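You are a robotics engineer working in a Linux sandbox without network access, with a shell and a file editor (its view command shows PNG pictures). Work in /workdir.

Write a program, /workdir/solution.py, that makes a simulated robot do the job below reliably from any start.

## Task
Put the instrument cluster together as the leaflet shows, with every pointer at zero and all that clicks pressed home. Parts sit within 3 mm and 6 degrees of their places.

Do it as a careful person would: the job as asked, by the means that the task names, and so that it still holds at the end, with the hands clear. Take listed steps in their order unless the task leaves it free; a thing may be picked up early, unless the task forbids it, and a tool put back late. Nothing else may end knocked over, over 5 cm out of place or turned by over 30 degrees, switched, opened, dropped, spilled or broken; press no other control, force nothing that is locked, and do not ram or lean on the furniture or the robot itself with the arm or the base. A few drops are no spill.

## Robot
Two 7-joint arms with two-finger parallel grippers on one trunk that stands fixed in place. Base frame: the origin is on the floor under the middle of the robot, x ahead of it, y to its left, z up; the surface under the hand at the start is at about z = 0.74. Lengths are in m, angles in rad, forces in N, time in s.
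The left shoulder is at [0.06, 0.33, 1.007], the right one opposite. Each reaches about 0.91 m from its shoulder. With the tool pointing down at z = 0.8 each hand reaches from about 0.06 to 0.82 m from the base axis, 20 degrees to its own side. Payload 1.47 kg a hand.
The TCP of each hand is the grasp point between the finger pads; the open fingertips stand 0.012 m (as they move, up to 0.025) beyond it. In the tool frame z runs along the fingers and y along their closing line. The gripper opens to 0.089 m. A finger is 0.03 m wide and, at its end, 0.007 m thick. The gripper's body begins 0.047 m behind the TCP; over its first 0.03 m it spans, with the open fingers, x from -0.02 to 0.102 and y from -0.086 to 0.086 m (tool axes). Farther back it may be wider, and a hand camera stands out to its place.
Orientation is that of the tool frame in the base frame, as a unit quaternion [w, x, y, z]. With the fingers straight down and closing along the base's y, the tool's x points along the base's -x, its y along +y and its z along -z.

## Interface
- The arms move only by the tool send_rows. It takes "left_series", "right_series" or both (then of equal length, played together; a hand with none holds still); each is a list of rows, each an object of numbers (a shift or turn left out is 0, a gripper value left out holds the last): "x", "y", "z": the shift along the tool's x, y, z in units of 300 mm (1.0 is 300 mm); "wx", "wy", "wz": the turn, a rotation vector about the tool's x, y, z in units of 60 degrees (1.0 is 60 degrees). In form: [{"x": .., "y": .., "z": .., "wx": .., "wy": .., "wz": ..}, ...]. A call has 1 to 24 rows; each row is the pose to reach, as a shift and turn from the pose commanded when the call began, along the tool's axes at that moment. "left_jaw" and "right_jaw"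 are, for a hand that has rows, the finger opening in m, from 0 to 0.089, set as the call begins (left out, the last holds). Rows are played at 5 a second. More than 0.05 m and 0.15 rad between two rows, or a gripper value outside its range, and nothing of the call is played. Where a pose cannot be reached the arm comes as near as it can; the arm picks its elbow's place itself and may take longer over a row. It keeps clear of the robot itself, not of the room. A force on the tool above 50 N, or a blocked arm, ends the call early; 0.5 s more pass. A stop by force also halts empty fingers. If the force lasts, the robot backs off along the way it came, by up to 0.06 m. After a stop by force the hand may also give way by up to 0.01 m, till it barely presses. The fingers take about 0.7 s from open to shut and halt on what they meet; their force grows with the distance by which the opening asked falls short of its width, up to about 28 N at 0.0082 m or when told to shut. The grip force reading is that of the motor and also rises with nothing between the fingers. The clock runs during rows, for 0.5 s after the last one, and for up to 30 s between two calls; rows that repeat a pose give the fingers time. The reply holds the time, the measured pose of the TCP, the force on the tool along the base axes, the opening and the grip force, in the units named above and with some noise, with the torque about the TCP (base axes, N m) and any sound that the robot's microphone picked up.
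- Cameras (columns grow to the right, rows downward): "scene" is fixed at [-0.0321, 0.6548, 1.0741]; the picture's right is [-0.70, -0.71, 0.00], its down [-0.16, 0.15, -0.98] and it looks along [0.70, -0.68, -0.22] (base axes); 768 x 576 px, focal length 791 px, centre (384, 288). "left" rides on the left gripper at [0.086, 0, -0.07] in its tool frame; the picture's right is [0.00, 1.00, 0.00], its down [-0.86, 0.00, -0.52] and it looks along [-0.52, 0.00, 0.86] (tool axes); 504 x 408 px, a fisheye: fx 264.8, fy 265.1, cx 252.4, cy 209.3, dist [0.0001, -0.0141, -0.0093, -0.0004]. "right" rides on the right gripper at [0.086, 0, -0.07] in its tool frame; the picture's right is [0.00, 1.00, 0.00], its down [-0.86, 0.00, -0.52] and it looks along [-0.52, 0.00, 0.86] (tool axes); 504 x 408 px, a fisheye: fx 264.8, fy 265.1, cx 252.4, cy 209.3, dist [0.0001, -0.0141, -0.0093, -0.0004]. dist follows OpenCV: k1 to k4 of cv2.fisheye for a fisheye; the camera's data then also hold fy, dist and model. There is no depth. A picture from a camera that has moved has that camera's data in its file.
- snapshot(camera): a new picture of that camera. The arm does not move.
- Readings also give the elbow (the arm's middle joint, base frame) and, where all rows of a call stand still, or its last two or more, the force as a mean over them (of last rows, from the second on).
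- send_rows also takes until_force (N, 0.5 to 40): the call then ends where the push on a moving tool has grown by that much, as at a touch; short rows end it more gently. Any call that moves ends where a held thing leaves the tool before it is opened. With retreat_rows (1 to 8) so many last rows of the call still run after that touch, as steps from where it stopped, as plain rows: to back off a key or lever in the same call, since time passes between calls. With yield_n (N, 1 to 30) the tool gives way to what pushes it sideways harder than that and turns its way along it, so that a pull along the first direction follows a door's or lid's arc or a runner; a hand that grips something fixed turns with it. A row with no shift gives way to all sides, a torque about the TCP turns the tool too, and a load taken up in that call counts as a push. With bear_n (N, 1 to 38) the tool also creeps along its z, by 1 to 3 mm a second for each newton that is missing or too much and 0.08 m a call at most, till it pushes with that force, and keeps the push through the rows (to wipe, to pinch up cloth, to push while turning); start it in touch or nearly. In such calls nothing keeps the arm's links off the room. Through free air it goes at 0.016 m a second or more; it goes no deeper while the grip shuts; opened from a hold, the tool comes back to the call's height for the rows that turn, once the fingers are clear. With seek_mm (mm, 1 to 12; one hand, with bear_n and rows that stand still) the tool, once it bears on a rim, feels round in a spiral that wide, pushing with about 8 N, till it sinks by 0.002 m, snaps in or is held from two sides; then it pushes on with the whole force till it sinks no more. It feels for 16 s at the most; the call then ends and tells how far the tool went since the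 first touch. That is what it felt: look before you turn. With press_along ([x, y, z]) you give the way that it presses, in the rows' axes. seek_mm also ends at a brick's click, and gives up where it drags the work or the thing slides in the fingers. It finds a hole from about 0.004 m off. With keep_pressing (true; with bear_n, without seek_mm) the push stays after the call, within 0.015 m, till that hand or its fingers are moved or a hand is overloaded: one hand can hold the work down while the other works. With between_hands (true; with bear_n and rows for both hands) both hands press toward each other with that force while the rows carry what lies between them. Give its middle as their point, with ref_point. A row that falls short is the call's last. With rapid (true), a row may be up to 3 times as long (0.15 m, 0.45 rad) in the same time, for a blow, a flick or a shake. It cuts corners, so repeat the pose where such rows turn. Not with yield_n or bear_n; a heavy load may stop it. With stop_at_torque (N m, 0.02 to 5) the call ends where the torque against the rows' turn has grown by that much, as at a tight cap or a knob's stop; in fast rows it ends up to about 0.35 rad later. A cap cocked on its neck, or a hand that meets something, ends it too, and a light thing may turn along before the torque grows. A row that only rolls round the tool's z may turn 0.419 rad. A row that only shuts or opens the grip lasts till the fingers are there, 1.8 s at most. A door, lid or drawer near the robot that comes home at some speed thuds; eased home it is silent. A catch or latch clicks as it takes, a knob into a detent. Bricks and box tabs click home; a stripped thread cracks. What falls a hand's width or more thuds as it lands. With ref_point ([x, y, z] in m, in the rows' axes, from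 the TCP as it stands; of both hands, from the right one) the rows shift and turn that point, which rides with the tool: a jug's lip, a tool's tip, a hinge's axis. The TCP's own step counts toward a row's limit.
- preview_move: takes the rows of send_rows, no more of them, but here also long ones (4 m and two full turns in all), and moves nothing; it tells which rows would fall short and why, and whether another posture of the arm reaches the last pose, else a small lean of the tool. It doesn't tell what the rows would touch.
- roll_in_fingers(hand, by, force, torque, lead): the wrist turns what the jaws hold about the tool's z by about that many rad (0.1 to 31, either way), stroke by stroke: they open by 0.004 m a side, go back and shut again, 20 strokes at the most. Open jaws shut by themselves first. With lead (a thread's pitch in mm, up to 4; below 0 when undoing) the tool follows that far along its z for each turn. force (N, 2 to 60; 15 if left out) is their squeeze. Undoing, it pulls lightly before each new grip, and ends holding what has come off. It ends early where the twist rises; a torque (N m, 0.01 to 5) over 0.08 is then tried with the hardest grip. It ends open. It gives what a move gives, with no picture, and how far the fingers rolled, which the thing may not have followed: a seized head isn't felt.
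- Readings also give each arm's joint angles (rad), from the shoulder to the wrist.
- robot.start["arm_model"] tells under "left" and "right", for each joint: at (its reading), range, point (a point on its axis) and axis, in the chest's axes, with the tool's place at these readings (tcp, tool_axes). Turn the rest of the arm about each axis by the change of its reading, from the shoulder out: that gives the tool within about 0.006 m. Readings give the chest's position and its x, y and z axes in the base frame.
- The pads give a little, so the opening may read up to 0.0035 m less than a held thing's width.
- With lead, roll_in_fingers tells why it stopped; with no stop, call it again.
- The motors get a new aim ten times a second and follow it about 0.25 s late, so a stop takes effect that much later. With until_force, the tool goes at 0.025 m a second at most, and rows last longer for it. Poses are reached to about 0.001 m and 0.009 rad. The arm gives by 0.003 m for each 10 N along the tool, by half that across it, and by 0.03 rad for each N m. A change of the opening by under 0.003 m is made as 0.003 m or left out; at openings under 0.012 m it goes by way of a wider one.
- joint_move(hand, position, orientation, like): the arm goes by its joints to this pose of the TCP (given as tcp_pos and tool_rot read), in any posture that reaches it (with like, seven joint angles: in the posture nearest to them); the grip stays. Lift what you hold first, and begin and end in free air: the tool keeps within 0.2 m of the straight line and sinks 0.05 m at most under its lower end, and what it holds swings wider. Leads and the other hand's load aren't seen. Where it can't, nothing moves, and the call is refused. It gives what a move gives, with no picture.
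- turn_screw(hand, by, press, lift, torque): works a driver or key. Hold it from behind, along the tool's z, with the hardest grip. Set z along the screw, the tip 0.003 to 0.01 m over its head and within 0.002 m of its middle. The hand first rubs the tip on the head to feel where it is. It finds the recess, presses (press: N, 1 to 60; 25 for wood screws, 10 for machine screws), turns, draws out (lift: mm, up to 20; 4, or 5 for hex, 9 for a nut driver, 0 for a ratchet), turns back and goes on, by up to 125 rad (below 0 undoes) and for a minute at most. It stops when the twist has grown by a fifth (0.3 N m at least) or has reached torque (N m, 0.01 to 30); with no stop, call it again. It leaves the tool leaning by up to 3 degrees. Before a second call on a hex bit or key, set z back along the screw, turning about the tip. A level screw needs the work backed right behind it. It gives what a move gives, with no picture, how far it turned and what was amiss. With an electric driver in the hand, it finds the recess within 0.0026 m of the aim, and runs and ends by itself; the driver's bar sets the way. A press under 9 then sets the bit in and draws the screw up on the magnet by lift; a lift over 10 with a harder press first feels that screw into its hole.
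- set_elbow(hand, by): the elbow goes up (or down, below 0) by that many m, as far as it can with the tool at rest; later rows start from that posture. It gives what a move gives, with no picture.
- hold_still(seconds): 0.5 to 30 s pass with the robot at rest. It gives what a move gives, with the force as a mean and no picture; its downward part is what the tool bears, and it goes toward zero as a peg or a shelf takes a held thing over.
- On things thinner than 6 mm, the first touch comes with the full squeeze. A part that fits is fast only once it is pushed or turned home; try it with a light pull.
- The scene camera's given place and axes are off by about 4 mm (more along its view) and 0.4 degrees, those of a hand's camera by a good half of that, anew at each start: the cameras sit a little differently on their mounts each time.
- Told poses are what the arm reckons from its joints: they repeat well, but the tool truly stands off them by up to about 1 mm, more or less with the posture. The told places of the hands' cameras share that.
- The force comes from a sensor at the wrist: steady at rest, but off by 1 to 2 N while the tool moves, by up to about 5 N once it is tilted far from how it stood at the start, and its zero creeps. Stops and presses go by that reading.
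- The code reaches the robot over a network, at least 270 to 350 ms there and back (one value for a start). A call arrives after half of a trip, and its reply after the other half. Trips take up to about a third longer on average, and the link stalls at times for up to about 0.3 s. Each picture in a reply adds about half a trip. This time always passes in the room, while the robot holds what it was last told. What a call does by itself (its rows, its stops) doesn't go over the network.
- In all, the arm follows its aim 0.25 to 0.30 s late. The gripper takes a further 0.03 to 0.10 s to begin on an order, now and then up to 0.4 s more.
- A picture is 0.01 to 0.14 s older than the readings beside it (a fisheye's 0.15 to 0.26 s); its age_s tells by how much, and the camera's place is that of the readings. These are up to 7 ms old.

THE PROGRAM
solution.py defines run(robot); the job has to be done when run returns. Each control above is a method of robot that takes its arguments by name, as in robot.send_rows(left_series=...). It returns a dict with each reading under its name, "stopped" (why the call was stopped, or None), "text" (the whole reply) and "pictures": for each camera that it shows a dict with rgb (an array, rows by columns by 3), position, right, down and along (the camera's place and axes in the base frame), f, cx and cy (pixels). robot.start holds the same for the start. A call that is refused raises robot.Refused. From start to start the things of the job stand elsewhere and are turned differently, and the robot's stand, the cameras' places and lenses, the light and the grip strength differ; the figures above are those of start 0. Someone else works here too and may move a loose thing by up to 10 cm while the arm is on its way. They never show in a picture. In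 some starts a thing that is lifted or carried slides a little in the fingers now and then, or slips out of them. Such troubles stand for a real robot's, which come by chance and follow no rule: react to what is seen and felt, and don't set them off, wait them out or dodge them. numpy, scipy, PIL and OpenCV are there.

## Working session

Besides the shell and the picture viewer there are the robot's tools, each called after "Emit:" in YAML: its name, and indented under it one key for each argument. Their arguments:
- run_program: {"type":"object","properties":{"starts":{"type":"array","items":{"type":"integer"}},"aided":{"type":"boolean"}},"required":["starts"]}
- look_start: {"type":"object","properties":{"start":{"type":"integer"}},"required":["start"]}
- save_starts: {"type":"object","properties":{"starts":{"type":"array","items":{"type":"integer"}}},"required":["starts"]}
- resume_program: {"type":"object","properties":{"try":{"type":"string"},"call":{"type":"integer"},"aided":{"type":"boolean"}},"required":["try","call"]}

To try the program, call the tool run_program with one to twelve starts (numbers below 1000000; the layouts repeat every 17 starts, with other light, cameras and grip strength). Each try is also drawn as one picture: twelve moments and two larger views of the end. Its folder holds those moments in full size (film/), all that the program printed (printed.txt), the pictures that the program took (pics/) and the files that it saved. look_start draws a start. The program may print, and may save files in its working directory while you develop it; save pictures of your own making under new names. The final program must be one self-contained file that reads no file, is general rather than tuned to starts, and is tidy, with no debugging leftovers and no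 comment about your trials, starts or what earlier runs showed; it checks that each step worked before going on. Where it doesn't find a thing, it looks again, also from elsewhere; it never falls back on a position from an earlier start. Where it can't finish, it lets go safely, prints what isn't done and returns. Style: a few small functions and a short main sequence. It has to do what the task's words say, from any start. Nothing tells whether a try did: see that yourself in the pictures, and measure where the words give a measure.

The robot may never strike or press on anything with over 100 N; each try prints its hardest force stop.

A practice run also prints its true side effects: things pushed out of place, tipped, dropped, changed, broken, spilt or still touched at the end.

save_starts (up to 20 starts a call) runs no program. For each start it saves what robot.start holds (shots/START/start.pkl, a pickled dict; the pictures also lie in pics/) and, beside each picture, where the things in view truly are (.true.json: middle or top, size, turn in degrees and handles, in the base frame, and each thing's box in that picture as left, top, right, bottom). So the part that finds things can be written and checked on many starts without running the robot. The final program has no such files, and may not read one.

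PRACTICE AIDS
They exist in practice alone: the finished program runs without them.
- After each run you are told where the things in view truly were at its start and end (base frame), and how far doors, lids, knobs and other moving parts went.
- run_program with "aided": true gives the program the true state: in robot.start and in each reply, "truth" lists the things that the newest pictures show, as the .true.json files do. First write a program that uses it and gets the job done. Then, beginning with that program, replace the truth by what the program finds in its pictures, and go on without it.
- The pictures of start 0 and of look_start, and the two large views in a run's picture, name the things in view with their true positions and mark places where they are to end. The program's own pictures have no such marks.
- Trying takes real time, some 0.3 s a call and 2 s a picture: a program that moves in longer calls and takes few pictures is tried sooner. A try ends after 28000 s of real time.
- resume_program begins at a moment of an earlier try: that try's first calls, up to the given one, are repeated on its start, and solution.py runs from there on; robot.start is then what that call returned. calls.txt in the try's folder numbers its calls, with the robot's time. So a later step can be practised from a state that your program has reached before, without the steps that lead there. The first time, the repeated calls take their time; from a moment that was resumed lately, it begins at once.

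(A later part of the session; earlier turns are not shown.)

```bash
cd /workdir && wc -l src/*.py && cat mk.sh && cat full.py && cat x.py && cat src/10_base.py src/30_hand.py
```

```text
  117 src/10_base.py
  223 src/15_shapes.py
  241 src/20_vision.py
  201 src/30_hand.py
  183 src/40_bench.py
  272 src/50_handling.py
  139 src/55_lens.py
  227 src/60_steps.py
 1603 total
#!/bin/bash
# mk.sh [experiment.py]: sources + dev logger + experiment -> solution.py
cd /workdir
if [ -z "$1" ]; then cat src/*.py > solution.py; else cat src/*.py devlog.py "$@" > solution.py; fi
python3 -m py_compile solution.py

import time as _time, traceback as _tb
_run=run; _R=[None]; _N=[None]
def _say(t): _N[0].write(t+'\n'); _N[0].flush()
_print=print
def print(*a,**k):
    t=' '.join(map(str,a)); _say('%3d !! '%_R[0].n+t); _print('%d '%_R[0].n+t,flush=True)
def note(what,name,value,T):
    _say('%3d %s %s %.2f '%(_R[0].n,what,name,value)+' '.join('%g'%x for x in (np.r_[T[:3,3]*1e3,np.degrees(rotvec(T))] if np.linalg.norm(T[:3,3])<.15 else show(T)).round(1)+0))
def _wrap(name,step):
    def f(bench):
        _say('== %s (call %d, cpu %.0f)'%(name,_R[0].n,_time.process_time()))
        step(bench)
    return f
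def run(robot):
    _N[0]=open('notes.txt','w'); _R[0]=Logged(robot,REPLAY)
    STEPS[:]=[(n,_wrap(n,s)) for k,(n,s) in enumerate(STEPS) if k not in SKIP]
    if TRIES: globals()['ATTEMPTS']=TRIES
    try: _run(_R[0])
    except Exception: print(_tb.format_exc()[-900:])
    print('cpu %.0f'%_time.process_time())
REPLAY=None; SKIP=(); TRIES=None
TRIES=2
"""Puts the instrument cluster together in the order of the leaflet.

Poses are 4x4 matrices. Part frames have x to the right and y to the rear of the
finished cluster and z up; their measures are given in mm.
"""
from collections import namedtuple
from functools import lru_cache

import cv2
import numpy as np
from scipy.spatial.transform import Rotation

MM = 1e-3


class Trouble(Exception):
    """A step did not work out."""


class Blocked(Trouble):
    """A part cannot be got at where it lies."""


# ---------------------------------------------------------------- poses

def pose(position=(0, 0, 0), rotation=np.eye(3)):
    T = np.eye(4)
    T[:3, :3], T[:3, 3] = rotation, position
    return T


def shift(x=0.0, y=0.0, z=0.0):
    """A shift in mm."""
    return pose(np.array([x, y, z]) * MM)


def spin(vector):
    """A turn by a rotation vector in rad."""
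    return pose(rotation=cv2.Rodrigues(np.array(vector, float))[0])


def turn(x=0.0, y=0.0, z=0.0):
    """A turn by a rotation vector in degrees."""
    return spin(np.radians([x, y, z]))


def inv(T):
    return pose(-T[:3, :3].T @ T[:3, 3], T[:3, :3].T)


def apply(T, points):
    return np.asarray(points) @ T[:3, :3].T + T[:3, 3]


def rotvec(T):
    return Rotation.from_matrix(T[:3, :3]).as_rotvec()


def unit(v):
    return v / (np.linalg.norm(v, axis=-1, keepdims=True) + 1e-12)


def grid(xs, ys):
    """Points in the plane z = 0, rows by columns, from coordinates in mm."""
    return np.stack(np.broadcast_arrays(xs[None], ys[:, None], 0.0), -1) * MM


def heading(T):
    return np.degrees(np.arctan2(T[1, 0], T[0, 0]))


def tilt(T):
    return np.degrees(np.arccos(np.clip(T[2, 2], -1, 1)))


def level(T):
    return pose(T[:3, 3]) @ turn(z=heading(T))


def apart(A, B):
    """The distance in mm and the angle in degrees between two poses."""
    return np.linalg.norm(A[:3, 3] - B[:3, 3]) / MM, np.degrees(np.linalg.norm(rotvec(inv(A) @ B)))


def blend(A, B, t):
    T = A @ spin(rotvec(inv(A) @ B) * t)
    T[:3, 3] = A[:3, 3] + t * (B[:3, 3] - A[:3, 3])
    return T


def sweep(A, B, roll):
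    """Poses from A to B that turn about their own z the way round that comes nearest to roll (rad)."""
    D = inv(A) @ B
    twist = np.arctan2(D[1, 0] - D[0, 1], D[0, 0] + D[1, 1])
    twist += 2 * np.pi * round((roll - twist) / (2 * np.pi))
    return [blend(A, B @ spin((0, 0, -twist)), t) @ spin((0, 0, twist * t)) for t in np.linspace(0, 1, 4)]


DOWN = turn(y=180)
CAMERA = shift(85.6, 0, -69.9) @ turn(y=-31.15) @ turn(z=90)


def hand_at(position, yaw=0.0, lean=0.0):
    """A tool pose pointing down; at yaw 0 its camera is on the robot's side, and lean tips it forward."""
    return pose(position) @ turn(z=yaw) @ turn(y=-lean) @ DOWN


def tip_length(width):
    """How far the fingertips stand beyond the TCP (mm) at this opening (mm)."""
    return np.sqrt(55 ** 2 - (width / 2 - 9) ** 2) - 29.0


def pinch(width, depth, yaw=0.0, offset=0.0, lean=0.0):
    """A tool pose that grips the origin, offset mm toward the camera and depth mm over the fingers' lowest corner."""
    a = np.radians(lean)
    beyond = (depth - (15.5 - np.sign(lean) * offset) * abs(np.sin(a))) / np.cos(a)
    return hand_at((0, 0, 0), yaw, lean) @ shift(-offset, 0, beyond - tip_length(width))


# ---------------------------------------------------------------- arms

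CRUISE = 0.875


class Arm:
    """Forward and inverse kinematics from the robot's own arm model."""

    def __init__(self, start, side):
        model = start['arm_model'][side]
        self.chest = pose(start['chest position'], np.array(start['chest axes']).T)
        self.zero, self.limits = np.array(model['at']), np.array(model['range']).T
        self.points, self.axes = np.array(model['point']), unit(np.array(model['axis']))
        self.tool = pose(model['tcp'], Rotation.from_matrix(np.array(model['tool_axes']).T).as_matrix())
        self.shoulder = apply(self.chest, self.points[0])
        self.sense = 1 if side == 'left' else -1

    def forward(self, q):
        """The tool's pose and its Jacobian."""
        T, points, axes = self.chest, [], []
        for point, axis, angle in zip(self.points, self.axes, q - self.zero):
            points.append(apply(T, point))
            axes.append(T[:3, :3] @ axis)
            joint = spin(axis * angle)
            joint[:3, 3] = point - joint[:3, :3] @ point
            T = T @ joint
        T = T @ self.tool
        return T, np.vstack([np.cross(axes, T[:3, 3] - points).T, np.transpose(axes)])

    def spare(self, T):
        """How much reach is left at this pose, in m."""
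        to_shoulder = self.shoulder - apply(T, (0, 0, -0.247))
        along = to_shoulder @ T[:3, 2]
        return 0.648 - np.hypot(along, np.sqrt(max(to_shoulder @ to_shoulder - along ** 2, 0)) - 0.076)

    def posture(self, T):
        """Joint angles for a pose with the elbow up and clear of the joint limits, or None."""
        way = apply(T, (0, 0, -0.247)) - self.shoulder
        azimuth = np.arctan2(way[1], way[0])
        roll = (self.sense * (np.arctan2(-T[1, 0], -T[0, 0]) - azimuth)) % (2 * np.pi) - np.pi
        low, high = self.limits[0] + 0.25, self.limits[1] - 0.25
        for last in (roll, -roll, 0.0):
            q = np.array([-self.sense * azimuth, 0.4, 0.0, 1.9, 0.0, 0.9, np.clip(last, low[6], high[6])])
            for step in range(40):
                now, jacobian = self.forward(q)
                error = np.r_[T[:3, 3] - now[:3, 3], 0.3 * rotvec(T @ inv(now))]
                jacobian[3:] *= 0.3
                wish = np.where((q < low) | (q > high), 0.1, [0, 0, 1e-2, 0, 0, 0, 0]) * (step < 30)
                goal = np.clip(q * [1, 1, 0, 1, 1, 1, 1], low, high)
                change = np.linalg.solve(jacobian.T @ jacobian + np.diag(wish ** 2 + 2e-4),
                                         jacobian.T @ error + wish ** 2 * (goal - q))
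                q = q + change * min(1, 0.4 / (np.abs(change).max() + 1e-9))
            if np.linalg.norm(error) < 1e-3 and (q > low - 0.12).all() and (q < high + 0.12).all():
                return q
        return None

    def strain(self, T):
        """A cost for working near the end of the wrist's roll; it is endless where a pose cannot be taken."""
        q = self.posture(T)
        return np.inf if q is None else 8 * max(0.0, abs(q[6]) - 2.4) + 4 * abs(q[2])


class Hand:
    """One arm with its gripper and camera; load is the part that it holds, and grip the tool's pose on that part."""

    def __init__(self, robot, side):
        self.robot, self.side, self.arm = robot, side, Arm(robot.start, side)
        self.mount, self.white, self.level, self.snaps = CAMERA, None, None, 0
        self.load, self.grip, self.held, self.origin = None, None, 0.0, None
        self.note(robot.start)
        self.aim = self.pose

    def note(self, reply):
        """Takes over the readings of a reply."""
        w, x, y, z = reply[self.side + '_tool_rot']
        self.pose = pose(reply[self.side + '_tcp_pos'], Rotation.from_quat([x, y, z, w]).as_matrix())
        self.force = np.array(reply[self.side + '_ft_force'])
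        self.joints = np.array(reply[self.side + '_joint angles'])
        self.width = reply[self.side + '_grip_width'] / MM
        self.snaps += (reply.get('heard') or '').count('snap')
        if self.load:
            self.load.pose = self.pose @ inv(self.grip)

    def rows(self, path):
        steps = [inv(self.aim) @ T for T in path]
        return [dict(zip(('x', 'y', 'z', 'wx', 'wy', 'wz'),
                         np.r_[step[:3, 3] / 0.3, rotvec(step) / (np.pi / 3)].tolist())) for step in steps]

    def path(self, goals, step):
        path = [self.aim]
        for goal in goals:
            start, (distance, angle) = path[-1], apart(path[-1], goal)
            count = max(1, int(np.ceil(max(distance / step, angle / 8))))
            path += [blend(start, goal, (k + 1) / count) for k in range(count)]
        return path[1:]

    def arrive(self, reply, goal):
        """Keeps track of the commanded pose and the load after a move; tells whether the goal was reached."""
        self.note(reply)
        self.aim = pose(self.pose[:3, 3], blend(goal, self.pose, 1 if apart(goal, self.pose)[1] > 0.7 else 0.3)[:3, :3])
        if self.load and self.width < self.held - 3:
            name, self.held = self.load.shape.name, self.width
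            if self.width < 2:
                self.load = None
            raise Trouble(f'the {name} slipped')
        return not (reply['stopped'] or 'out of reach' in reply['text'])

    def move(self, *goals, jaw=None, step=40.0, rest=1, **options):
        """Goes straight through poses, by step mm a row, and rests at the last for some rows."""
        path = self.path(goals, step) + [goals[-1]] * rest
        if jaw is not None:
            options[self.side + '_jaw'] = float(np.clip(jaw * MM, 0, 0.089))
        for first in range(0, len(path), 24):
            rows = path[first:first + 24]
            reply = self.robot.send_rows(**{self.side + '_series': self.rows(rows)}, **options)
            if not self.arrive(reply, rows[-1]):
                return False
        return True

    def within_reach(self, T):
        """The pose, moved toward the shoulder or away from it as far as is needed."""
        inward, spare = unit((self.arm.shoulder - T[:3, 3]) * (1, 1, 0)), self.arm.spare(T)
        return pose(inward * 1.1 * (np.clip(spare, 0.012, 0.44) - spare)) @ T

    def raised(self, T, height=CRUISE):
        return self.within_reach(pose((0, 0, max(0.0, height - T[2, 3]))) @ T)

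    def swing(self, goal, posture):
        """Goes by the joints, which keeps the elbow up, or else by rows; tells whether the goal was reached."""
        x, y, z, w = Rotation.from_matrix(goal[:3, :3]).as_quat()
        try:
            return self.arrive(self.robot.joint_move(hand=self.side, position=goal[:3, 3].tolist(),
                                                     orientation=[w, x, y, z], like=posture.tolist()), goal)
        except self.robot.Refused:
            note('rows', self.side, 0, self.pose)
            return self.move(*sweep(self.aim, goal, self.arm.sense * (self.joints[6] - posture[6])))

    def go(self, goal, jaw=None):
        """Goes through free air: up, across and down."""
        posture, (distance, angle) = self.arm.posture(goal), apart(self.aim, goal)
        if posture is None:
            raise Trouble('a pose is out of reach')
        if distance < 100 and angle < 25 and np.abs(posture - self.joints).max() < 0.7:
            through = self.move(self.raised(self.aim, goal[2, 3]), self.raised(goal, self.aim[2, 3]), goal, jaw=jaw)
        else:
            if jaw is not None or self.aim[2, 3] < CRUISE - 2 * MM:
                self.move(self.raised(self.aim), jaw=jaw, rest=0)
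            through = self.swing(self.raised(goal), posture) and self.move(goal, step=25)
        if not through:
            raise Trouble('the arm did not get through')

    def lower(self, goal, start, end=0.0, force=2.0):
        """Comes from start mm before a pose to end mm beyond it, or to a touch; returns how far beyond it got.

        A load goes straight down, and empty fingers along themselves. Two stops on the way take up the joints' play.
        """
        way = np.array([0, 0, -1.0]) if self.load else goal[:3, 2]
        for z, step in ((-start - 3, 5), (-start, 3), (end, 2)):
            if not self.move(shift(*way * z) @ goal, step=step, until_force=force if z == end else 4):
                break
        return (self.pose - goal)[:3, 3] @ way / MM

    def press(self, force):
        """Pushes down, and a little toward the shoulder, since the arm gives way outward."""
        way = 0.4 * unit((self.arm.shoulder - self.aim[:3, 3]) * (1, 1, 0)) - (0, 0, 1)
        start, height = self.aim, self.pose[2, 3]
        self.move(pose(way * (force + 3) * MM) @ start, step=1.7, rest=0, until_force=force)
        self.move(pose((0, 0, self.pose[2, 3] - height)) @ start, step=5)

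    def take(self, part, grip, width, tolerance=0.12):
        """Shuts the fingers on a part and tells whether they hold it; they centre it, but leave it as deep as it was."""
        x, _, z = (inv(part.pose @ grip) @ self.pose)[:3, 3] / MM
        opening = self.width
        self.move(self.aim, jaw=0)
        if abs(self.width - width) > tolerance * width + 1:
            self.move(self.aim, jaw=opening)
            return False
        self.load, self.grip, self.held, self.origin = part, grip @ shift(x, 0, z), self.width, part.pose
        return True

    def release(self, back, wider=5.0):
        self.load = None
        self.move(self.aim, jaw=self.width + wider)
        self.move(self.within_reach(self.aim @ shift(z=-back)), step=15)

    def look(self):
        reply = self.robot.snapshot(camera=self.side)
        self.snaps += (reply.get('heard') or '').count('snap')
        return View(reply['pictures'][self.side], self)

    def measure_load(self, view, spread):
        """Corrects the grip from a picture; the spread is given along the tool's axes."""
        T, share = locate([view], self.load.shape, view.tool @ inv(self.grip), along_axes(spread, inv(self.grip)))
        note('in hand', self.load.shape.name, share, inv(view.tool) @ T @ self.grip)
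        self.load.pose, self.grip = T, inv(T) @ view.tool

    def lookout(self, x, y, z):
        """A pose from which the camera at this point looks down, the gripper being on the robot's side of it."""
        return self.within_reach(hand_at((x, y, z), 180, -20) @ shift(-86, 0, 70))
```

```bash
cd /workdir && cat src/50_handling.py
```

```text
# ---------------------------------------------------------------- handling parts

ROUGH = 50
SLIDE = (3, 1, 2, 1, 3, 1)


def grips(hands, width, frame, depth, yaws, leans=(0,), offsets=(0,), cost=0.0, play=7.0):
    """Plans for pinching a part at the origin of a level frame on it; a leaning finger holds it near its low corner."""
    return [Plan(hand, frame @ pinch(width, depth, yaw, offset, lean), width, width + play,
                 cost + 2 * rank + 0.3 * abs(lean) + 0.1 * abs(offset))
            for rank, hand in enumerate(hands) for yaw in yaws for lean in leans
            for offset in (offsets if lean == 0 else [np.sign(lean) * 10])]


def pick(bench, part, plans_for, place=None):
    """Looks at a part from near by, takes it by the best of the plans and lifts it; returns the hand and the plan."""
    plan = bench.best(part, plans_for(bench, part), place)
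    for _ in range(8):
        hand = (plan or plans_for(bench, part)[0]).hand
        above = part.pose @ plan.grip if plan else hand_at(part.middle + (0, 0, 0.025), 180)
        bench.inspect(bench.look_around(hand, above), part)
        plan = bench.best(part, plans_for(bench, part), place)
        if plan is None:
            raise Blocked(f'the {part.shape.name} cannot be reached')
        if plan.hand is not hand:
            continue
        hand.go(hand.within_reach(part.pose @ plan.grip @ shift(z=-28)), jaw=plan.opening)
        if not still_there(bench, hand.look(), part):
            continue
        goal = part.pose @ plan.grip
        if hand.lower(goal, 14, force=4) > -2:
            if plan.slack:
                nestle(hand, part, plan)
            if hand.take(part, plan.grip, plan.width, 0.12 if plan.cost < ROUGH else 0.4):
                hand.move(hand.within_reach(shift(z=20) @ hand.aim), step=8, rest=0)
                return hand, plan
        note('snag', part.shape.name, hand.width, inv(goal) @ hand.pose)
        bench.snags.append(goal)
        hand.move(hand.within_reach(hand.aim @ shift(z=-40)), step=15)
    raise Trouble(f'the {part.shape.name} could not be taken')


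def nestle(hand, part, plan):
    """Pushes the edges of the nearly shut fingers against a lamp's body, so that they hold all of its plug."""
    hand.move(hand.aim, jaw=plan.width + 2)
    hand.move(hand.aim @ shift(plan.slack + 1.2), step=1, until_force=2)
    part.pose = part.pose @ plan.grip @ shift((inv(part.pose @ plan.grip) @ hand.pose)[0, 3] / MM - plan.slack) @ inv(plan.grip)


def still_there(bench, view, part):
    """Checks a part's pose in a last picture and corrects it a little."""
    spread = along_axes((1, 1, 0.2, FIXED, FIXED, 2), part.pose)
    T, share = locate([view], part.shape, part.pose, spread, WIDE, bench.things(part))
    quality = (share + resemblance([view], part.shape, T, bench.things(part))) / 2
    note('still', part.shape.name, quality, inv(part.pose) @ T)
    if quality > 0.42 and apart(T, part.pose)[0] < 3:
        part.pose = T
        return True
    return False


def lay(hand, place):
    """Lays the load down at a pose, by touch."""
    hand.go(hand.within_reach(shift(z=40) @ place @ hand.grip))
    hand.move(shift(z=20) @ place @ hand.grip, shift(z=-10) @ place @ hand.grip, step=3, until_force=2)
    hand.release(50, 8)


def set_down(bench, hand, plans_for=None):
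    """Lays a small load on a free spot, where the first of some plans will work, and a big one where it came from."""
    part, origin = hand.load, hand.origin
    for spot in [] if part.shape.big else bench.room(part):
        for direction in (0, -45, 45, -90, 90):
            T = turn(z=direction - np.degrees(np.arctan2(origin[1, 2], origin[0, 2]))) @ origin
            T = part.pose = pose(spot - [*apply(T, part.shape.middle)[:2], apply(T, part.shape.hull)[:, 2].min()]) @ T
            if hand.arm.spare(T @ hand.grip) > 0.015 and hand.arm.strain(T @ hand.grip) < 2:
                if plans_for is None or bench.best(part, plans_for(bench, part)[:1]):
                    return lay(hand, T)
    lay(hand, origin)


def lying_frame(part):
    """A level frame on a part that lies on its side, with the part's top toward -y."""
    return turn(z=180 * (part.pose[2, 1] < 0)) @ turn(x=-90)


def lamp_grips(bench, part):
    """A lying lamp is taken by its plug, ready for the other hand; where that fails, anyhow, to lay it elsewhere."""
    if part.upright:
        return grips(bench.hands, 11.5, shift(z=6), 4.5, range(0, 360, 15), (0, -10, -20))
    flat = lying_frame(part)
    plans = [plan._replace(slack=2.1) for plan in grips([bench.left], 6.5, flat, 4.0, [90], offsets=[17.3], play=9)]
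    corners = np.array([(s * r, y) for r, y in ((3.25, 9), (5.7, 4.5), (5.7, -4.5), (2.5, -9.3)) for s in (-1, 1)])
    square = heading(bench.fitted(HOUSING)[0].pose) - heading(part.pose @ flat)
    for yaw in [0, 90, 180, 270, *(square + np.arange(0, 360, 10))]:
        x, y = (corners @ turn(z=yaw)[:2, :2]).T
        first, last = y < y.min() + 0.3, y > y.max() - 0.3
        askew = abs(x[first].mean() - x[last].mean())
        centre = turn(z=yaw) @ shift((x[first].mean() + x[last].mean()) / 2, (y.min() + y.max()) / 2)
        margin = 12 - askew / 2 - 2 * (askew < 0.1)
        plans += grips(bench.hands, np.ptp(y), shift(z=4.5) @ flat @ centre, 4.3, [0], (0, -15, 15, -25, 25, -35, 35),
                       (0, -margin, margin), ROUGH + np.ptp(y) / 2 + 25 * askew / np.ptp(y))
    return plans


def display_grips(bench, part):
    """A lying display is taken by the lower part of its ends, ready for the other hand."""
    if part.upright:
        return display_top_grips(bench.hands, part)
    flat, leans = lying_frame(part), (0, -15, 15, -25, 25)
    return (grips([bench.left], 34, flat, 5.5, [90], offsets=[9.5])
            + grips(bench.hands, 34, shift(z=7.5) @ flat, 2, (90, 270), leans, (0, -10, 10), ROUGH)
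            + grips(bench.hands, 19.5, shift(z=5.25) @ flat, 3, (0, 180), leans, (0, -12, 12), ROUGH + 4))


def display_top_grips(hands, part):
    """The fingers stand a little to the rear, clear of the housing's wall."""
    return grips(hands, 34, shift(0, 5, 12), 4.5, (90, 270))


def hand_over(bench, part):
    """Passes a part from the left hand, which holds its foot, to the right one, which takes it from above."""
    left, right = bench.hands
    meeting = bench.fitted(HOUSING)[0].middle * (1, 1, 0) + (0.03, 0.165, bench.level + 0.1)
    left.go(hand_at(meeting, 90, -60) @ pose(-inv(left.grip)[:3, 3]))
    plans = display_top_grips([right], part) if part.shape is DISPLAY else grips([right], 11.5, shift(z=6), 4, (90, 270))
    plan, views = min(plans, key=lambda plan: (part.pose @ plan.grip)[1, 0]), []
    for side in (-35, 35):
        right.go(part.pose @ plan.grip @ shift(0, side, -42), jaw=plan.opening)
        views.append(right.look())
    holder = [Part(gripper_shape(left.width), left.pose)]
    T, share = locate(views, part.shape, part.pose, (2, 2, 2, *[part.shape.tips] * 3), WIDE, holder)
    note('hand-over', part.shape.name, share, inv(part.pose) @ T)
    if share < 0.4:
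        right.move(right.aim @ shift(z=-40))
        raise Trouble(f'the {part.shape.name} has turned in the fingers')
    if part.shape is DISPLAY and resemblance(views, DISPLAY, T @ turn(z=180), holder) > resemblance(views, DISPLAY, T, holder):
        T = T @ turn(z=180)
        plan = min(plans, key=lambda plan: (T @ plan.grip)[1, 0])
    part.pose = T
    right.move(T @ plan.grip @ shift(z=-24))
    if right.lower(T @ plan.grip, 8, force=3) < -3 or not right.take(part, plan.grip, plan.width):
        right.move(T @ plan.grip @ shift(z=-50))
        raise Trouble('the hands did not meet')
    right.origin = pose((*meeting[:2], bench.level + 4.5 * MM)) @ turn(z=heading(T))
    left.release(60, 9)
    return bench.use(right)


def take_upright(bench, shape, plans_for, place):
    """Takes a lamp or the display so that it hangs upright in a hand."""
    find(bench, shape)
    parts = [part for part in bench.loose if part.shape is shape]
    part = next((part for part in parts if bench.best(part, plans_for(bench, part))), parts[0])
    for _ in range(4):
        hand, plan = pick(bench, part, plans_for, place if part.upright else None)
        if part.upright:
            return hand
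        if plan.cost < ROUGH:
            return hand_over(bench, part)
        set_down(bench, hand, plans_for)
    raise Trouble(f'the {shape.name} could not be stood up')


def sound(hand, home, rim, view):
    """A touch beside the hole, rim mm over the load's place, tells how deep it is in the fingers.

    The picture leaves that open: it only tells the line of sight on which the load lies.
    """
    error = hand.lower(home @ shift(z=rim) @ hand.grip @ shift(y=4), 3, 4, 1.5)
    sight = apply(inv(view.camera) @ view.tool @ inv(hand.grip), hand.load.shape.middle) @ hand.mount[:3, :3].T
    note('touch', hand.load.shape.name, error, hand.pose)
    hand.grip = hand.grip @ shift(*(sight / sight[2] * error))


def feel_in(hand, home, rim, inside, play=0.4):
    """Lowers the load from rim mm over its place till it is less than inside mm over it.

    Where it stands up earlier, the likeliest spot that is left is tried next; play is the room that it has, in mm.
    """
    snaps, spots = hand.snaps, grid(*[np.arange(-3, 3.01, 0.1)] * 2)
    chance = (1 + (spots ** 2).sum(2) / MM ** 2) ** -3
    for _ in range(24):
        spot = spots.reshape(-1, 3)[cv2.GaussianBlur(chance, (0, 0), 7.5 * play).argmax()]
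        rim = -hand.lower(home @ pose(spot) @ hand.grip, rim + 1.5, 3)
        tried = (inv(home) @ hand.load.pose)[:3, 3] * (1, 1, 0)
        note('over', '', rim, inv(home) @ hand.load.pose)
        if rim < inside or hand.snaps > snaps:
            return
        chance *= 1 - 0.85 * np.exp(-((spots - tried) ** 2).sum(2) / (1.25 * play * MM) ** 2)
        if hand.load.shape.big:
            hand.measure_load(hand.look(), SLIDE)
    raise Trouble(f'the {hand.load.shape.name} did not go in')


def touch(hand, top, opening=0):
    """Feels with the fingertips for a surface at this tool pose; returns how much higher it is (mm)."""
    hand.go(top @ shift(z=-16), jaw=opening)
    height = -hand.lower(top, 9, 5)
    note('top', '', height, top)
    return height


def press_home(hand, snaps):
    """Presses from a touch, harder if need be, until so many clicks have been heard in all; tells whether they were."""
    for force in (22, 32):
        if hand.snaps < snaps:
            hand.press(force)
    hand.release(40, 8)
    return hand.snaps >= snaps


def click_home(bench, hand, part, top, opening):
    """Presses a small part that stands loose on its place till it clicks, by a hand that can stand upright over it."""
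    yaw = heading(inv(part.pose) @ hand.aim @ DOWN)
    plan = bench.best(part, [Plan(presser, tips_on((0, 0, top * MM), yaw + more, opening), 0, opening, cost + more / 30)
                             for presser, cost in ((hand, 0), (bench.other(hand), 20)) for more in range(0, 360, 90)])
    if plan is None:
        raise Trouble(f'the {part.shape.name} cannot be pressed')
    if plan.hand is not hand:
        hand = bench.use(plan.hand)
        part.pose = locate(bench.look_around(hand, part.pose @ plan.grip), part.shape, part.pose, FLAT)[0]
    snaps = hand.snaps + 1
    if not (-3.5 < touch(hand, part.pose @ plan.grip, opening) < 3.5 and press_home(hand, snaps)):
        raise Trouble(f'the {part.shape.name} did not click')
    return hand


def tips_on(point, yaw, opening=0):
    """An upright tool pose with the fingertips on a point."""
    return hand_at(point, yaw) @ shift(z=-tip_length(opening))


def remeasure(bench, views, part, hidden_by=()):
    """Measures a part of the cluster as the hand that is to work on it sees it."""
    others = [other for other in bench.fixed if other is not part and other.shape not in (BOARD, LENS)] + [*hidden_by]
    T, share = locate(views, part.shape, part.pose, (2, 2, 1, FIXED, FIXED, 1), WIDE, others)
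    note('remeasure', part.shape.name, share, inv(part.pose) @ T)
    if share < 0.35:
        raise Trouble(f'the {part.shape.name} is not where it was')
    part.pose = T
    return T


def find(bench, shape):
    """A loose part of this shape; looks again and from elsewhere, and at last under the dial plate."""
    for stage in range(4):
        parts = [part for part in bench.loose if part.shape is shape]
        if parts:
            return parts[0]
        if stage == 2:
            shift_dial(bench)
        if stage < 3:
            bench.survey(thorough=stage > 0)
    raise Trouble(f'no {shape.name} is to be seen')


def dial_grips(bench, part):
    block, leans = shift(0, 36, 6), (0, -10, 10, -20, 20)
    return (grips(bench.hands, 28, block, 4, (90, 270), leans, (0, -5, 5), play=12)
            + grips(bench.hands, 14, block, 3, (0, 180), leans, cost=5, play=10))


def shift_dial(bench):
    """Moves the dial plate to where the circuit board lay."""
    for part in [part for part in bench.loose if part.shape is DIAL]:
        place = bench.fitted(HOUSING)[0].pose @ shift(0, 150, -11) @ turn(z=180)
        if abs(heading(inv(place) @ part.pose)) > 100:
            place = place @ turn(z=180)
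        lay(pick(bench, part, dial_grips, place)[0], place)
```

```bash
cd /workdir && cat src/40_bench.py src/60_steps.py
```

```text
# ---------------------------------------------------------------- the bench

Plan = namedtuple('Plan', 'hand grip width opening cost slack', defaults=[0.0])
KIT = {CIRCUIT: 1, DIAL: 1, HOOD: 1, LENS: 1, LAMP: 4, LONG: 2, SHORT: 2, BUTTON: 1, DISPLAY: 1}


class Bench:
    """The two hands and what is known of the things before them."""

    def __init__(self, robot):
        self.left, self.right = self.hands = Hand(robot, 'left'), Hand(robot, 'right')
        self.fixed, self.loose, self.views, self.level = [], [], [], 0.748
        self.phantoms, self.snags, self.laid = [], [], []

    def things(self, *but):
        return [part for part in self.fixed + self.loose if part not in but]

    def fitted(self, shape):
        return [part for part in self.fixed if part.shape is shape]

    def fix(self, part):
        self.loose.remove(part)
        self.fixed.append(part)

    def other(self, hand):
        return self.right if hand is self.left else self.left

    def use(self, hand):
        """Parks the other hand at its side."""
        other = self.other(hand)
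        if other.arm.sense * other.aim[1, 3] < 0.44 or other.aim[2, 3] < CRUISE - MM:
            other.go(other.lookout(0.45, 0.5 * other.arm.sense, 1.04))
        return hand

    def clear(self, T):
        """The tool pose, pushed back from the leaflet as far as is needed."""
        for leaflet in self.fitted(LEAFLET):
            x, y, _ = apply(inv(leaflet.pose) @ T, gripper_shape(60).hull).T
            T = pose(-leaflet.pose[:3, 1] * (y[np.abs(x) < 0.25] + 0.015).max(initial=0)) @ T
        return T

    def drop(self, points, things):
        """The points moved up or down to the surface of the table or of the things on it."""
        centre = points.reshape(-1, 3).mean(0)
        reach, eye = np.linalg.norm((points - centre)[..., :2], axis=-1).max(), np.array([*centre[:2], 50.0])
        heights, rays = np.full(points.shape[:-1], self.level - 8 * MM), unit(points - eye)
        for part in things:
            if np.linalg.norm((part.middle - centre)[:2]) < reach + part.shape.radius:
                depth = part.shape.cast(apply(inv(part.pose), eye), rays @ part.pose[:3, :3])[0]
                heights = np.maximum(heights, eye[2] + depth * rays[..., 2])
        return np.concatenate([points[..., :2], heights[..., None]], -1)

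    def candidates(self, view, shape, others, area):
        """Score and rough pose of what looks like a shape, on the kit board and table or in an area (centre, mm)."""
        eye = view.camera[:3, 3]
        centre, reach = area or ([*(eye + 0.2 * view.camera[:3, 2])[:2], self.level], 400 if shape.big else 240)
        for score, T, point in sightings(view, shape, centre[2], centre, reach, others):
            if not (area or shape.big):
                under = (T[:3, 3] if tilt(T) < 30 else point) + grid(*[np.array([-2.0, 0, 2])] * 2)
                rise = np.median(self.drop(under, self.fitted(BOARD))[..., 2]) - self.level
                T = pose((point - eye) / (point - eye)[2] * rise) @ T
            if T[0, 3] > 0.24:
                yield score * min(1.0, 0.8 + 0.05 * view.closeness(point)), Part(shape, T)

    def search(self, views, shape, but=None, area=None):
        """The parts of this shape that the pictures show and that are not known yet, best first."""
        others, tried, found, parts = self.things(but), [], [], []
        known = [part for part in others if not (part.shape.big or shape.big)]
        for score, rough in sorted((item for view in views for item in self.candidates(view, shape, others, area)),
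                                   key=lambda item: -item[0]):
            if len(tried) < 16 and not any(rough.same(part) for part in tried):
                tried.append(rough)
                nearest = sorted(views, key=lambda view: -view.closeness(rough.middle, others))[:3]
                T, quality = settle(nearest, shape, rough.pose, others)
                doubt = sum(part.shape is shape and rough.overlaps(part, 0.5) for part in self.phantoms)
                found.append((np.sqrt(score * quality) - 0.05 * doubt, Part(shape, T)))
        for merit, part in sorted(found, key=lambda item: -item[0]):
            if merit > 0.44 and not any(part.overlaps(other, 0.8) for other in parts + known):
                note('found', shape.name, merit, part.pose)
                parts.append(part)
        return parts

    def survey(self, thorough):
        """Looks over the bench and lists the loose parts anew; if thorough, from more places and on the plates too."""
        x, y, _ = self.fitted(HOUSING)[0].middle
        places = {self.right: [(0.45, -0.4), (0.68, -0.4)],
                  self.left: [(x + i, y + j) for i, j in ((-0.03, 0.36), (0.1, 0.36), (0.23, 0.36), (0.2, 0.11), (-0.03, 0.11))]}
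        if thorough:
            places[self.right] += [(x + 0.2, y - 0.12), (x + 0.03, y - 0.05), (x - 0.08, y - 0.12)]
            places[self.left] += [(x + 0.04, y + 0.02), (x - 0.1, y + 0.25), (x + 0.05, y + 0.5)]
        self.views, self.loose, self.laid = [], self.laid, []
        for hand, points in places.items():
            self.use(hand)
            for point in points:
                hand.go(hand.lookout(*point, 0.99 if hand is self.left else 1.04), jaw=89)
                self.views.append(hand.look())
        self.take_stock(thorough)

    def take_stock(self, thorough):
        if not self.fitted(LEAFLET):
            self.find_leaflet()
        for shape, count in KIT.items():
            plates = [(part.pose[:3, 3], 150) for part in self.things() if part.shape in (CIRCUIT, DIAL)]
            for area in [None] + plates * thorough:
                missing = count - sum(part.shape is shape for part in self.things())
                self.loose += self.search(self.views, shape, area=area)[:missing] if missing else []

    def find_leaflet(self):
        """Finds the foot of the leaflet, and along it the stretch where there is paper."""
        housing, steps = self.fitted(HOUSING)[0].pose, np.arange(-450, 450, 5.0)
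        feet = [(score, T) for view in self.views
                for score, T, _ in sightings(view, FOOT, self.level, apply(housing, (0, 0.3, 0)), 400)
                if (inv(housing) @ T)[1, 3] > 0.22 and abs(heading(inv(housing) @ T)) < 45]
        if feet:
            T = max(feet, key=lambda foot: foot[0])[1] @ turn(x=-35)
            margin = apply(T @ shift(z=14), grid(steps, np.zeros(1)))
            paper = sum(view.seen(WHITE, margin) - view.seen(MINT, margin) for view in self.views)[0]
            self.fixed.append(Part(LEAFLET, T @ shift(steps[np.convolve(paper, np.ones(85), 'same').argmax()])))
            note('found', 'leaflet', 0, self.fixed[-1].pose)

    def look_around(self, hand, tool):
        """Two pictures of the place where a tool pose works."""
        views = []
        for side in (-40, 40):
            self.use(hand).go(hand.raised(self.clear(shift(z=72) @ tool @ shift(-70, side)), 0.85), jaw=60)
            views.append(hand.look())
        return views

    def overlook(self, hand, T):
        """Two pictures of a big part from above."""
        return self.look_around(hand, T @ hand_at((0, 0, 0.03), 270 - 180 * (T[0, 1] < 0)))

    def inspect(self, views, part):
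        """Measures a loose part anew, and finds it again if it has been moved; a small one is set on what bears it."""
        shape, others = part.shape, self.things(part)
        T, quality = settle(views, shape, part.pose, others, sure=True)
        note('inspect', shape.name, quality, T)
        if quality < (0.42 if shape is LENS else 0.52):
            for found in self.search(views, shape, part)[:1]:
                T, quality = settle(views, shape, found.pose, others, sure=True)
                if quality > 0.3:
                    break
            else:
                self.phantoms.append(part)
                raise Trouble(f'the {shape.name} is no longer there')
        part.pose = T
        ground = self.drop(part.middle + grid(*[np.arange(-4, 5, 2.0)] * 2), others)[..., 2].ravel()
        gap = min(ground + views[0].hand.level - self.level - apply(T, shape.hull)[:, 2].min(), key=abs)
        if abs(gap) < 4 * MM and not shape.big:
            part.pose = settle(views, shape, pose((0, 0, gap)) @ T, others)[0]

    def best(self, part, plans, place=None):
        """The plan that is in reach at the part and at its place, keeps the gripper clear and costs least, or None."""
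        steps = np.arange(-140, 140, 1.5)
        points = self.drop(apply(part.pose, plans[0].grip[:3, 3]) + grid(steps, steps), self.things(part))
        points = points[points[..., 2] > apply(part.pose, part.shape.hull)[:, 2].min() + 3 * MM]
        chosen, least = None, np.inf
        for plan in sorted(plans, key=lambda plan: plan.cost):
            goals = [T @ plan.grip for T in (part.pose, place) if T is not None]
            if plan.cost + 1.25 < least and all(plan.hand.arm.spare(shift(z=z) @ goal) > 0.008
                                                for goal in goals for z in (0, 25)):
                gap = gripper_shape(plan.opening).gap(apply(inv(goals[0]), points))
                cost = plan.cost + 10 / np.clip(gap, 0.1, 8)
                cost += 100 * sum(np.less(apart(goals[0], snag), (6, 12)).all() for snag in self.snags)
                for goal in goals:
                    if gap > 1 and cost < least:
                        cost += plan.hand.arm.strain(goal)
                if gap > 1 and cost < least:
                    chosen, least = plan, cost
        note('plan', chosen and chosen.hand.side, least, part.pose @ (chosen or plans[0]).grip)
        return chosen

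    def room(self, part):
        """Points on bare, flat ground with room for the fingers, those just left of the housing first."""
        wish = self.fitted(HOUSING)[0].middle + (-0.03, 0.17, 0)
        steps = np.arange(-500, 500, 5.0)
        points = self.drop(self.fitted(BOARD)[0].middle + grid(steps, steps), self.things(part))
        bare = np.max([view.seen(BLUE, points) + view.seen(MINT, points) for view in self.views], 0) > 0.3
        points = points[sum(cv2.erode((bare & (np.abs(points[..., 2] - height) < MM)).astype(np.uint8), np.ones((13, 13)))
                            for height in (self.level, self.level - 8 * MM)) > 0]
        return points[np.argsort(np.linalg.norm(points - wish, axis=1))][:700:7]


# ---------------------------------------------------------------- the steps

def sight_kit(bench, hand, places):
    """Looks from these places till the housing and the circuit board are seen; returns them and the picture."""
    for x, y, z in places:
        bench.use(hand).go(hand.lookout(x, y, z), jaw=89)
        view = hand.look()
        hand.white = view.white()
        if hand.white is not None:
            calibrate(hand, [view], [])
            parts = [part for shape in (HOUSING, CIRCUIT) for part in bench.search([view], shape)[:1]]
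            if len(parts) == 2:
                return parts, view
    raise Trouble('the housing and the circuit board are not to be seen')


def get_ready(bench):
    """Finds the housing and the circuit board, and with them how each camera sits on its hand."""
    (housing, _), _ = sight_kit(bench, bench.left, [(x, y, 1.04) for x in (0.62, 0.52, 0.72) for y in (0, 0.15, -0.1)])
    x, y, _ = housing.middle
    for hand in bench.hands:
        (housing, circuit), view = sight_kit(bench, hand, [(x + 0.1, y + j, 0.99) for j in (0, 0.04, -0.04)])
        hand.go(hand_at((x + 0.057, y + 0.02 * hand.arm.sense, 0.9), 70 * hand.arm.sense))
        share = calibrate(hand, [view, hand.look()], [housing, circuit])
        note('calibrated', hand.side, share, inv(CAMERA) @ hand.mount)
        if share < 0.6:
            raise Trouble('the cameras could not be checked')
        hand.level = housing.pose[2, 3] - 30 * MM
    housing.pose = housing.pose @ turn(z=180 * (housing.pose[0, 1] < 0))
    bench.fixed, bench.level = [housing, Part(BOARD, housing.pose)], bench.right.level
    bench.survey(thorough=False)


def lay_in(bench, shape, plans_for, height, rim):
    """Lays a big part on its place, height mm over the housing's rim, and checks how it lies."""
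    part, housing = find(bench, shape), bench.fitted(HOUSING)[0]
    home = housing.pose @ shift(z=height)
    plan = bench.best(part, plans_for(bench, part), home) or plans_for(bench, part)[0]
    home = remeasure(bench, bench.look_around(plan.hand, home @ plan.grip), housing) @ shift(z=height)
    hand, _ = pick(bench, part, plans_for, home)
    hand.move(hand.raised(hand.aim))
    for over in (48, rim + 8):
        hand.measure_load(hand.look(), SLIDE)
        hand.go(home @ shift(z=over) @ hand.grip)
    hand.measure_load(hand.look(), SLIDE)
    feel_in(hand, home, rim, 2, 0.9)
    hand.release(60, 8)
    part.pose, share = locate(bench.overlook(hand, home), shape, home, (2, 2, 2, 1, 1, 1), WIDE, [housing])
    note('lies', shape.name, share, inv(home) @ part.pose)
    if share < 0.4 or apart(home, part.pose)[0] > 3.5 or tilt(part.pose) > 1.5:
        raise Trouble(f'the {shape.name} does not lie right')
    part.pose = level(part.pose)
    bench.fix(part)


def circuit_grips(bench, part):
    return [plan for x, y in SPINDLES[:2]
            for plan in grips(bench.hands[::-1], 29, shift(x, y, 5), 3.8, (90, 270), (0, -8, 8, -14, 14), play=12)]


def fit_circuit(bench):
    lay_in(bench, CIRCUIT, circuit_grips, -20.5, 22.1)


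def plug_in(bench, shape, plans_for, place, yaws, inside, top):
    """Puts a lamp or the display into the circuit board and clicks it home."""
    circuit = bench.fitted(CIRCUIT)[0]
    hand = take_upright(bench, shape, plans_for, circuit.pose @ shift(*place))
    part = hand.load
    part.pose = circuit.pose @ shift(*place, 2)
    plan = bench.best(part, [Plan(hand, turn(z=yaw) @ hand.grip, 0, hand.width + 2, 0) for yaw in yaws])
    if plan is None:
        raise Trouble(f'there is no way in for the {shape.name}')
    hand.grip, snaps = plan.grip, hand.snaps
    hand.go(circuit.pose @ shift(*place, 42) @ hand.grip)
    view = hand.look()
    hand.measure_load(view, (0.5, 0.1, 0.5, FIXED, FIXED, FIXED))
    home = remeasure(bench, [view], circuit, hidden_by=[part]) @ shift(*place)
    sound(hand, home, 4.5, view)
    feel_in(hand, home, 4.5, inside)
    hand.press(19)
    note('pressed', shape.name, hand.snaps - snaps, inv(home) @ part.pose)
    hand.release(25)
    part.pose = home
    if hand.snaps == snaps:
        click_home(bench, hand, part, top, 7.5)
    bench.fix(part)


def fit_display(bench):
    plug_in(bench, DISPLAY, display_grips, SLOT, [0], 3.7, 15)


def fit_lamp(bench):
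    plug_in(bench, LAMP, lamp_grips, SOCKETS[len(bench.fitted(LAMP))], range(0, 360, 10), 3, 9)


def fit_dial(bench):
    lay_in(bench, DIAL, dial_grips, -1.3, 33)


def pointer_grips(bench, part):
    return grips([bench.left], part.shape.solids[0].r / MM * 2, shift(z=-4), 3, (0, 180), (0, -8, 8))


def needle_angle(hand, part, home):
    """Measures a pointer that stands on its spindle: by how many degrees the red of its needle is turned from zero."""
    view, angles = hand.look(), np.arange(-40, 40.1, 0.5)
    hub = locate([view], part.shape, home, (1, 1, 0.5, FIXED, FIXED, 8))[0][:3, 3]
    needle = grid(part.shape.solids[1].high[0] / MM * np.linspace(0.7, 0.95, 8), np.zeros(1))[0] - (0, 0, 5 * MM)
    fan = np.array([apply(inv(view.camera) @ pose(hub, home[:3, :3]) @ turn(z=angle), needle) for angle in angles])
    red = sample(view.tint[..., 0], view.project(fan)).mean(1)
    red -= np.median(red)
    if red.max() < 0.1:
        raise Trouble('the pointer is not on its spindle')
    angle = np.average(angles, weights=(red - red.max() / 2).clip(0))
    part.pose = pose(hub, home[:3, :3]) @ turn(z=angle)
    note('needle', part.shape.name, red.max(), inv(home) @ part.pose)
    return angle


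def fit_pointer(bench):
    """Sets a pointer on its spindle, turns it till the needle is seen at zero, and clicks it home from above."""
    count, dial = len(bench.fitted(LONG) + bench.fitted(SHORT)), bench.fitted(DIAL)[0]
    part, spindle = find(bench, LONG if count < 2 else SHORT), shift(*SPINDLES[count], 6.8) @ turn(z=ZERO)
    hand, plan = pick(bench, part, pointer_grips, dial.pose @ spindle)
    snaps = hand.snaps
    hand.go(dial.pose @ spindle @ shift(z=40) @ hand.grip)
    view = hand.look()
    hand.measure_load(view, (1.5, 0.3, 0.5, FIXED, FIXED, 1.5))
    tip = remeasure(bench, [view], dial, [part]) @ spindle
    home = locate([view], TIP, tip, (0.3, 0.3, FIXED, FIXED, FIXED, FIXED), NARROW)[0] @ shift(z=4.5)
    note('spindle', '', 0, inv(tip) @ home)
    sound(hand, home, 5.5, view)
    feel_in(hand, home, 5.5, 4)
    for attempt in range(6):
        hand.release(22)
        angle = needle_angle(hand, part, home @ shift(z=1))
        if abs(angle) < 2 + 0.4 * attempt or hand.snaps > snaps:
            break
        hand.lower(part.pose @ plan.grip, 8, force=4)
        if hand.take(part, plan.grip, plan.width):
            hand.move(part.pose @ turn(z=-angle) @ inv(part.pose) @ hand.aim)
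    else:
        raise Trouble('the pointer does not stay at zero')
    if hand.snaps == snaps:
        hand = click_home(bench, hand, part, -1, 0)
    hand.move(hand.aim, jaw=30)
    bench.fix(part)
    if abs(needle_angle(hand, part, pose(part.pose[:3, 3], home[:3, :3]))) > 6:
        print('A pointer is fast, but not at zero.')


def hood_grips(bench, part):
    """The hood is the same both ways round; it is taken by the wall that is to be in front."""
    part.pose = part.pose @ turn(z=180 * (part.pose[0, 1] < 0))
    return [plan for x in (0, -25, 25) for plan in
            grips(bench.hands[::-1], 7, shift(x, -51.5, -6), 6, (0, 180), (0, -10, 10), cost=abs(x) / 5, play=14)]


def fit_hood(bench):
    lay_in(bench, HOOD, hood_grips, 18.2, 6)


def button_grips(bench, part):
    return grips(bench.hands, 11, shift(z=-5), 3, range(0, 360, 20), (0, -12, -24), (0, -8, 8))


def fit_button(bench):
    part, dial = find(bench, BUTTON), bench.fitted(DIAL)[0]
    hand, _ = pick(bench, part, button_grips)
    part.pose = dial.pose @ shift(*STEM, 36.8)
    plan = bench.best(part, [Plan(hand, turn(z=yaw) @ hand.grip, 0, 20, abs(yaw) / 90) for yaw in range(-180, 180, 20)])
    if plan is None:
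        raise Trouble('the stem is out of reach')
    hand.grip, snaps = plan.grip, hand.snaps
    hand.go(part.pose @ shift(z=35) @ hand.grip)
    view = hand.look()
    hand.measure_load(view, (1.5, 0.3, 0.5, FIXED, FIXED, FIXED))
    home = remeasure(bench, [view], dial, [part]) @ shift(*STEM, 36.8)
    sound(hand, home, 5, view)
    feel_in(hand, home, 5, 3.5)
    if hand.snaps == snaps:
        hand.press(15)
    hand.release(25)
    part.pose = home
    if hand.snaps == snaps:
        click_home(bench, hand, part, 0, 0)
    bench.fix(part)


def let_go(bench):
    """Lays down what the hands hold, and parks them; what else is loose has to be looked for anew."""
    bench.laid = list({hand.load for hand in bench.hands if hand.load})
    for action in (lambda hand: hand.move(hand.raised(hand.aim)),
                   lambda hand: hand.load and set_down(bench, bench.use(hand)), bench.use):
        for hand in bench.hands:
            try:
                action(hand)
            except (Trouble, hand.robot.Refused) as trouble:
                print(trouble)
    bench.loose = []


ATTEMPTS = 4
STEPS = [('camera check', get_ready), ('circuit board', fit_circuit), ('display', fit_display),
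         *[('lamp', fit_lamp)] * 4, ('dial plate', fit_dial), *[('pointer', fit_pointer)] * 4,
         ('hood', fit_hood), ('lens', lay_lens), ('catches of the lens', click_lens), ('button', fit_button)]


def run(robot):
    bench = Bench(robot)
    for number, (name, step) in enumerate(STEPS):
        for _ in range(ATTEMPTS):
            try:
                step(bench)
                break
            except (Trouble, robot.Refused) as trouble:
                print(f'{name}: {trouble}')
                let_go(bench)
        else:
            print('Not done:', ', '.join(name for name, _ in STEPS[number:]))
            return
    let_go(bench)
    print('The cluster is put together.')
```

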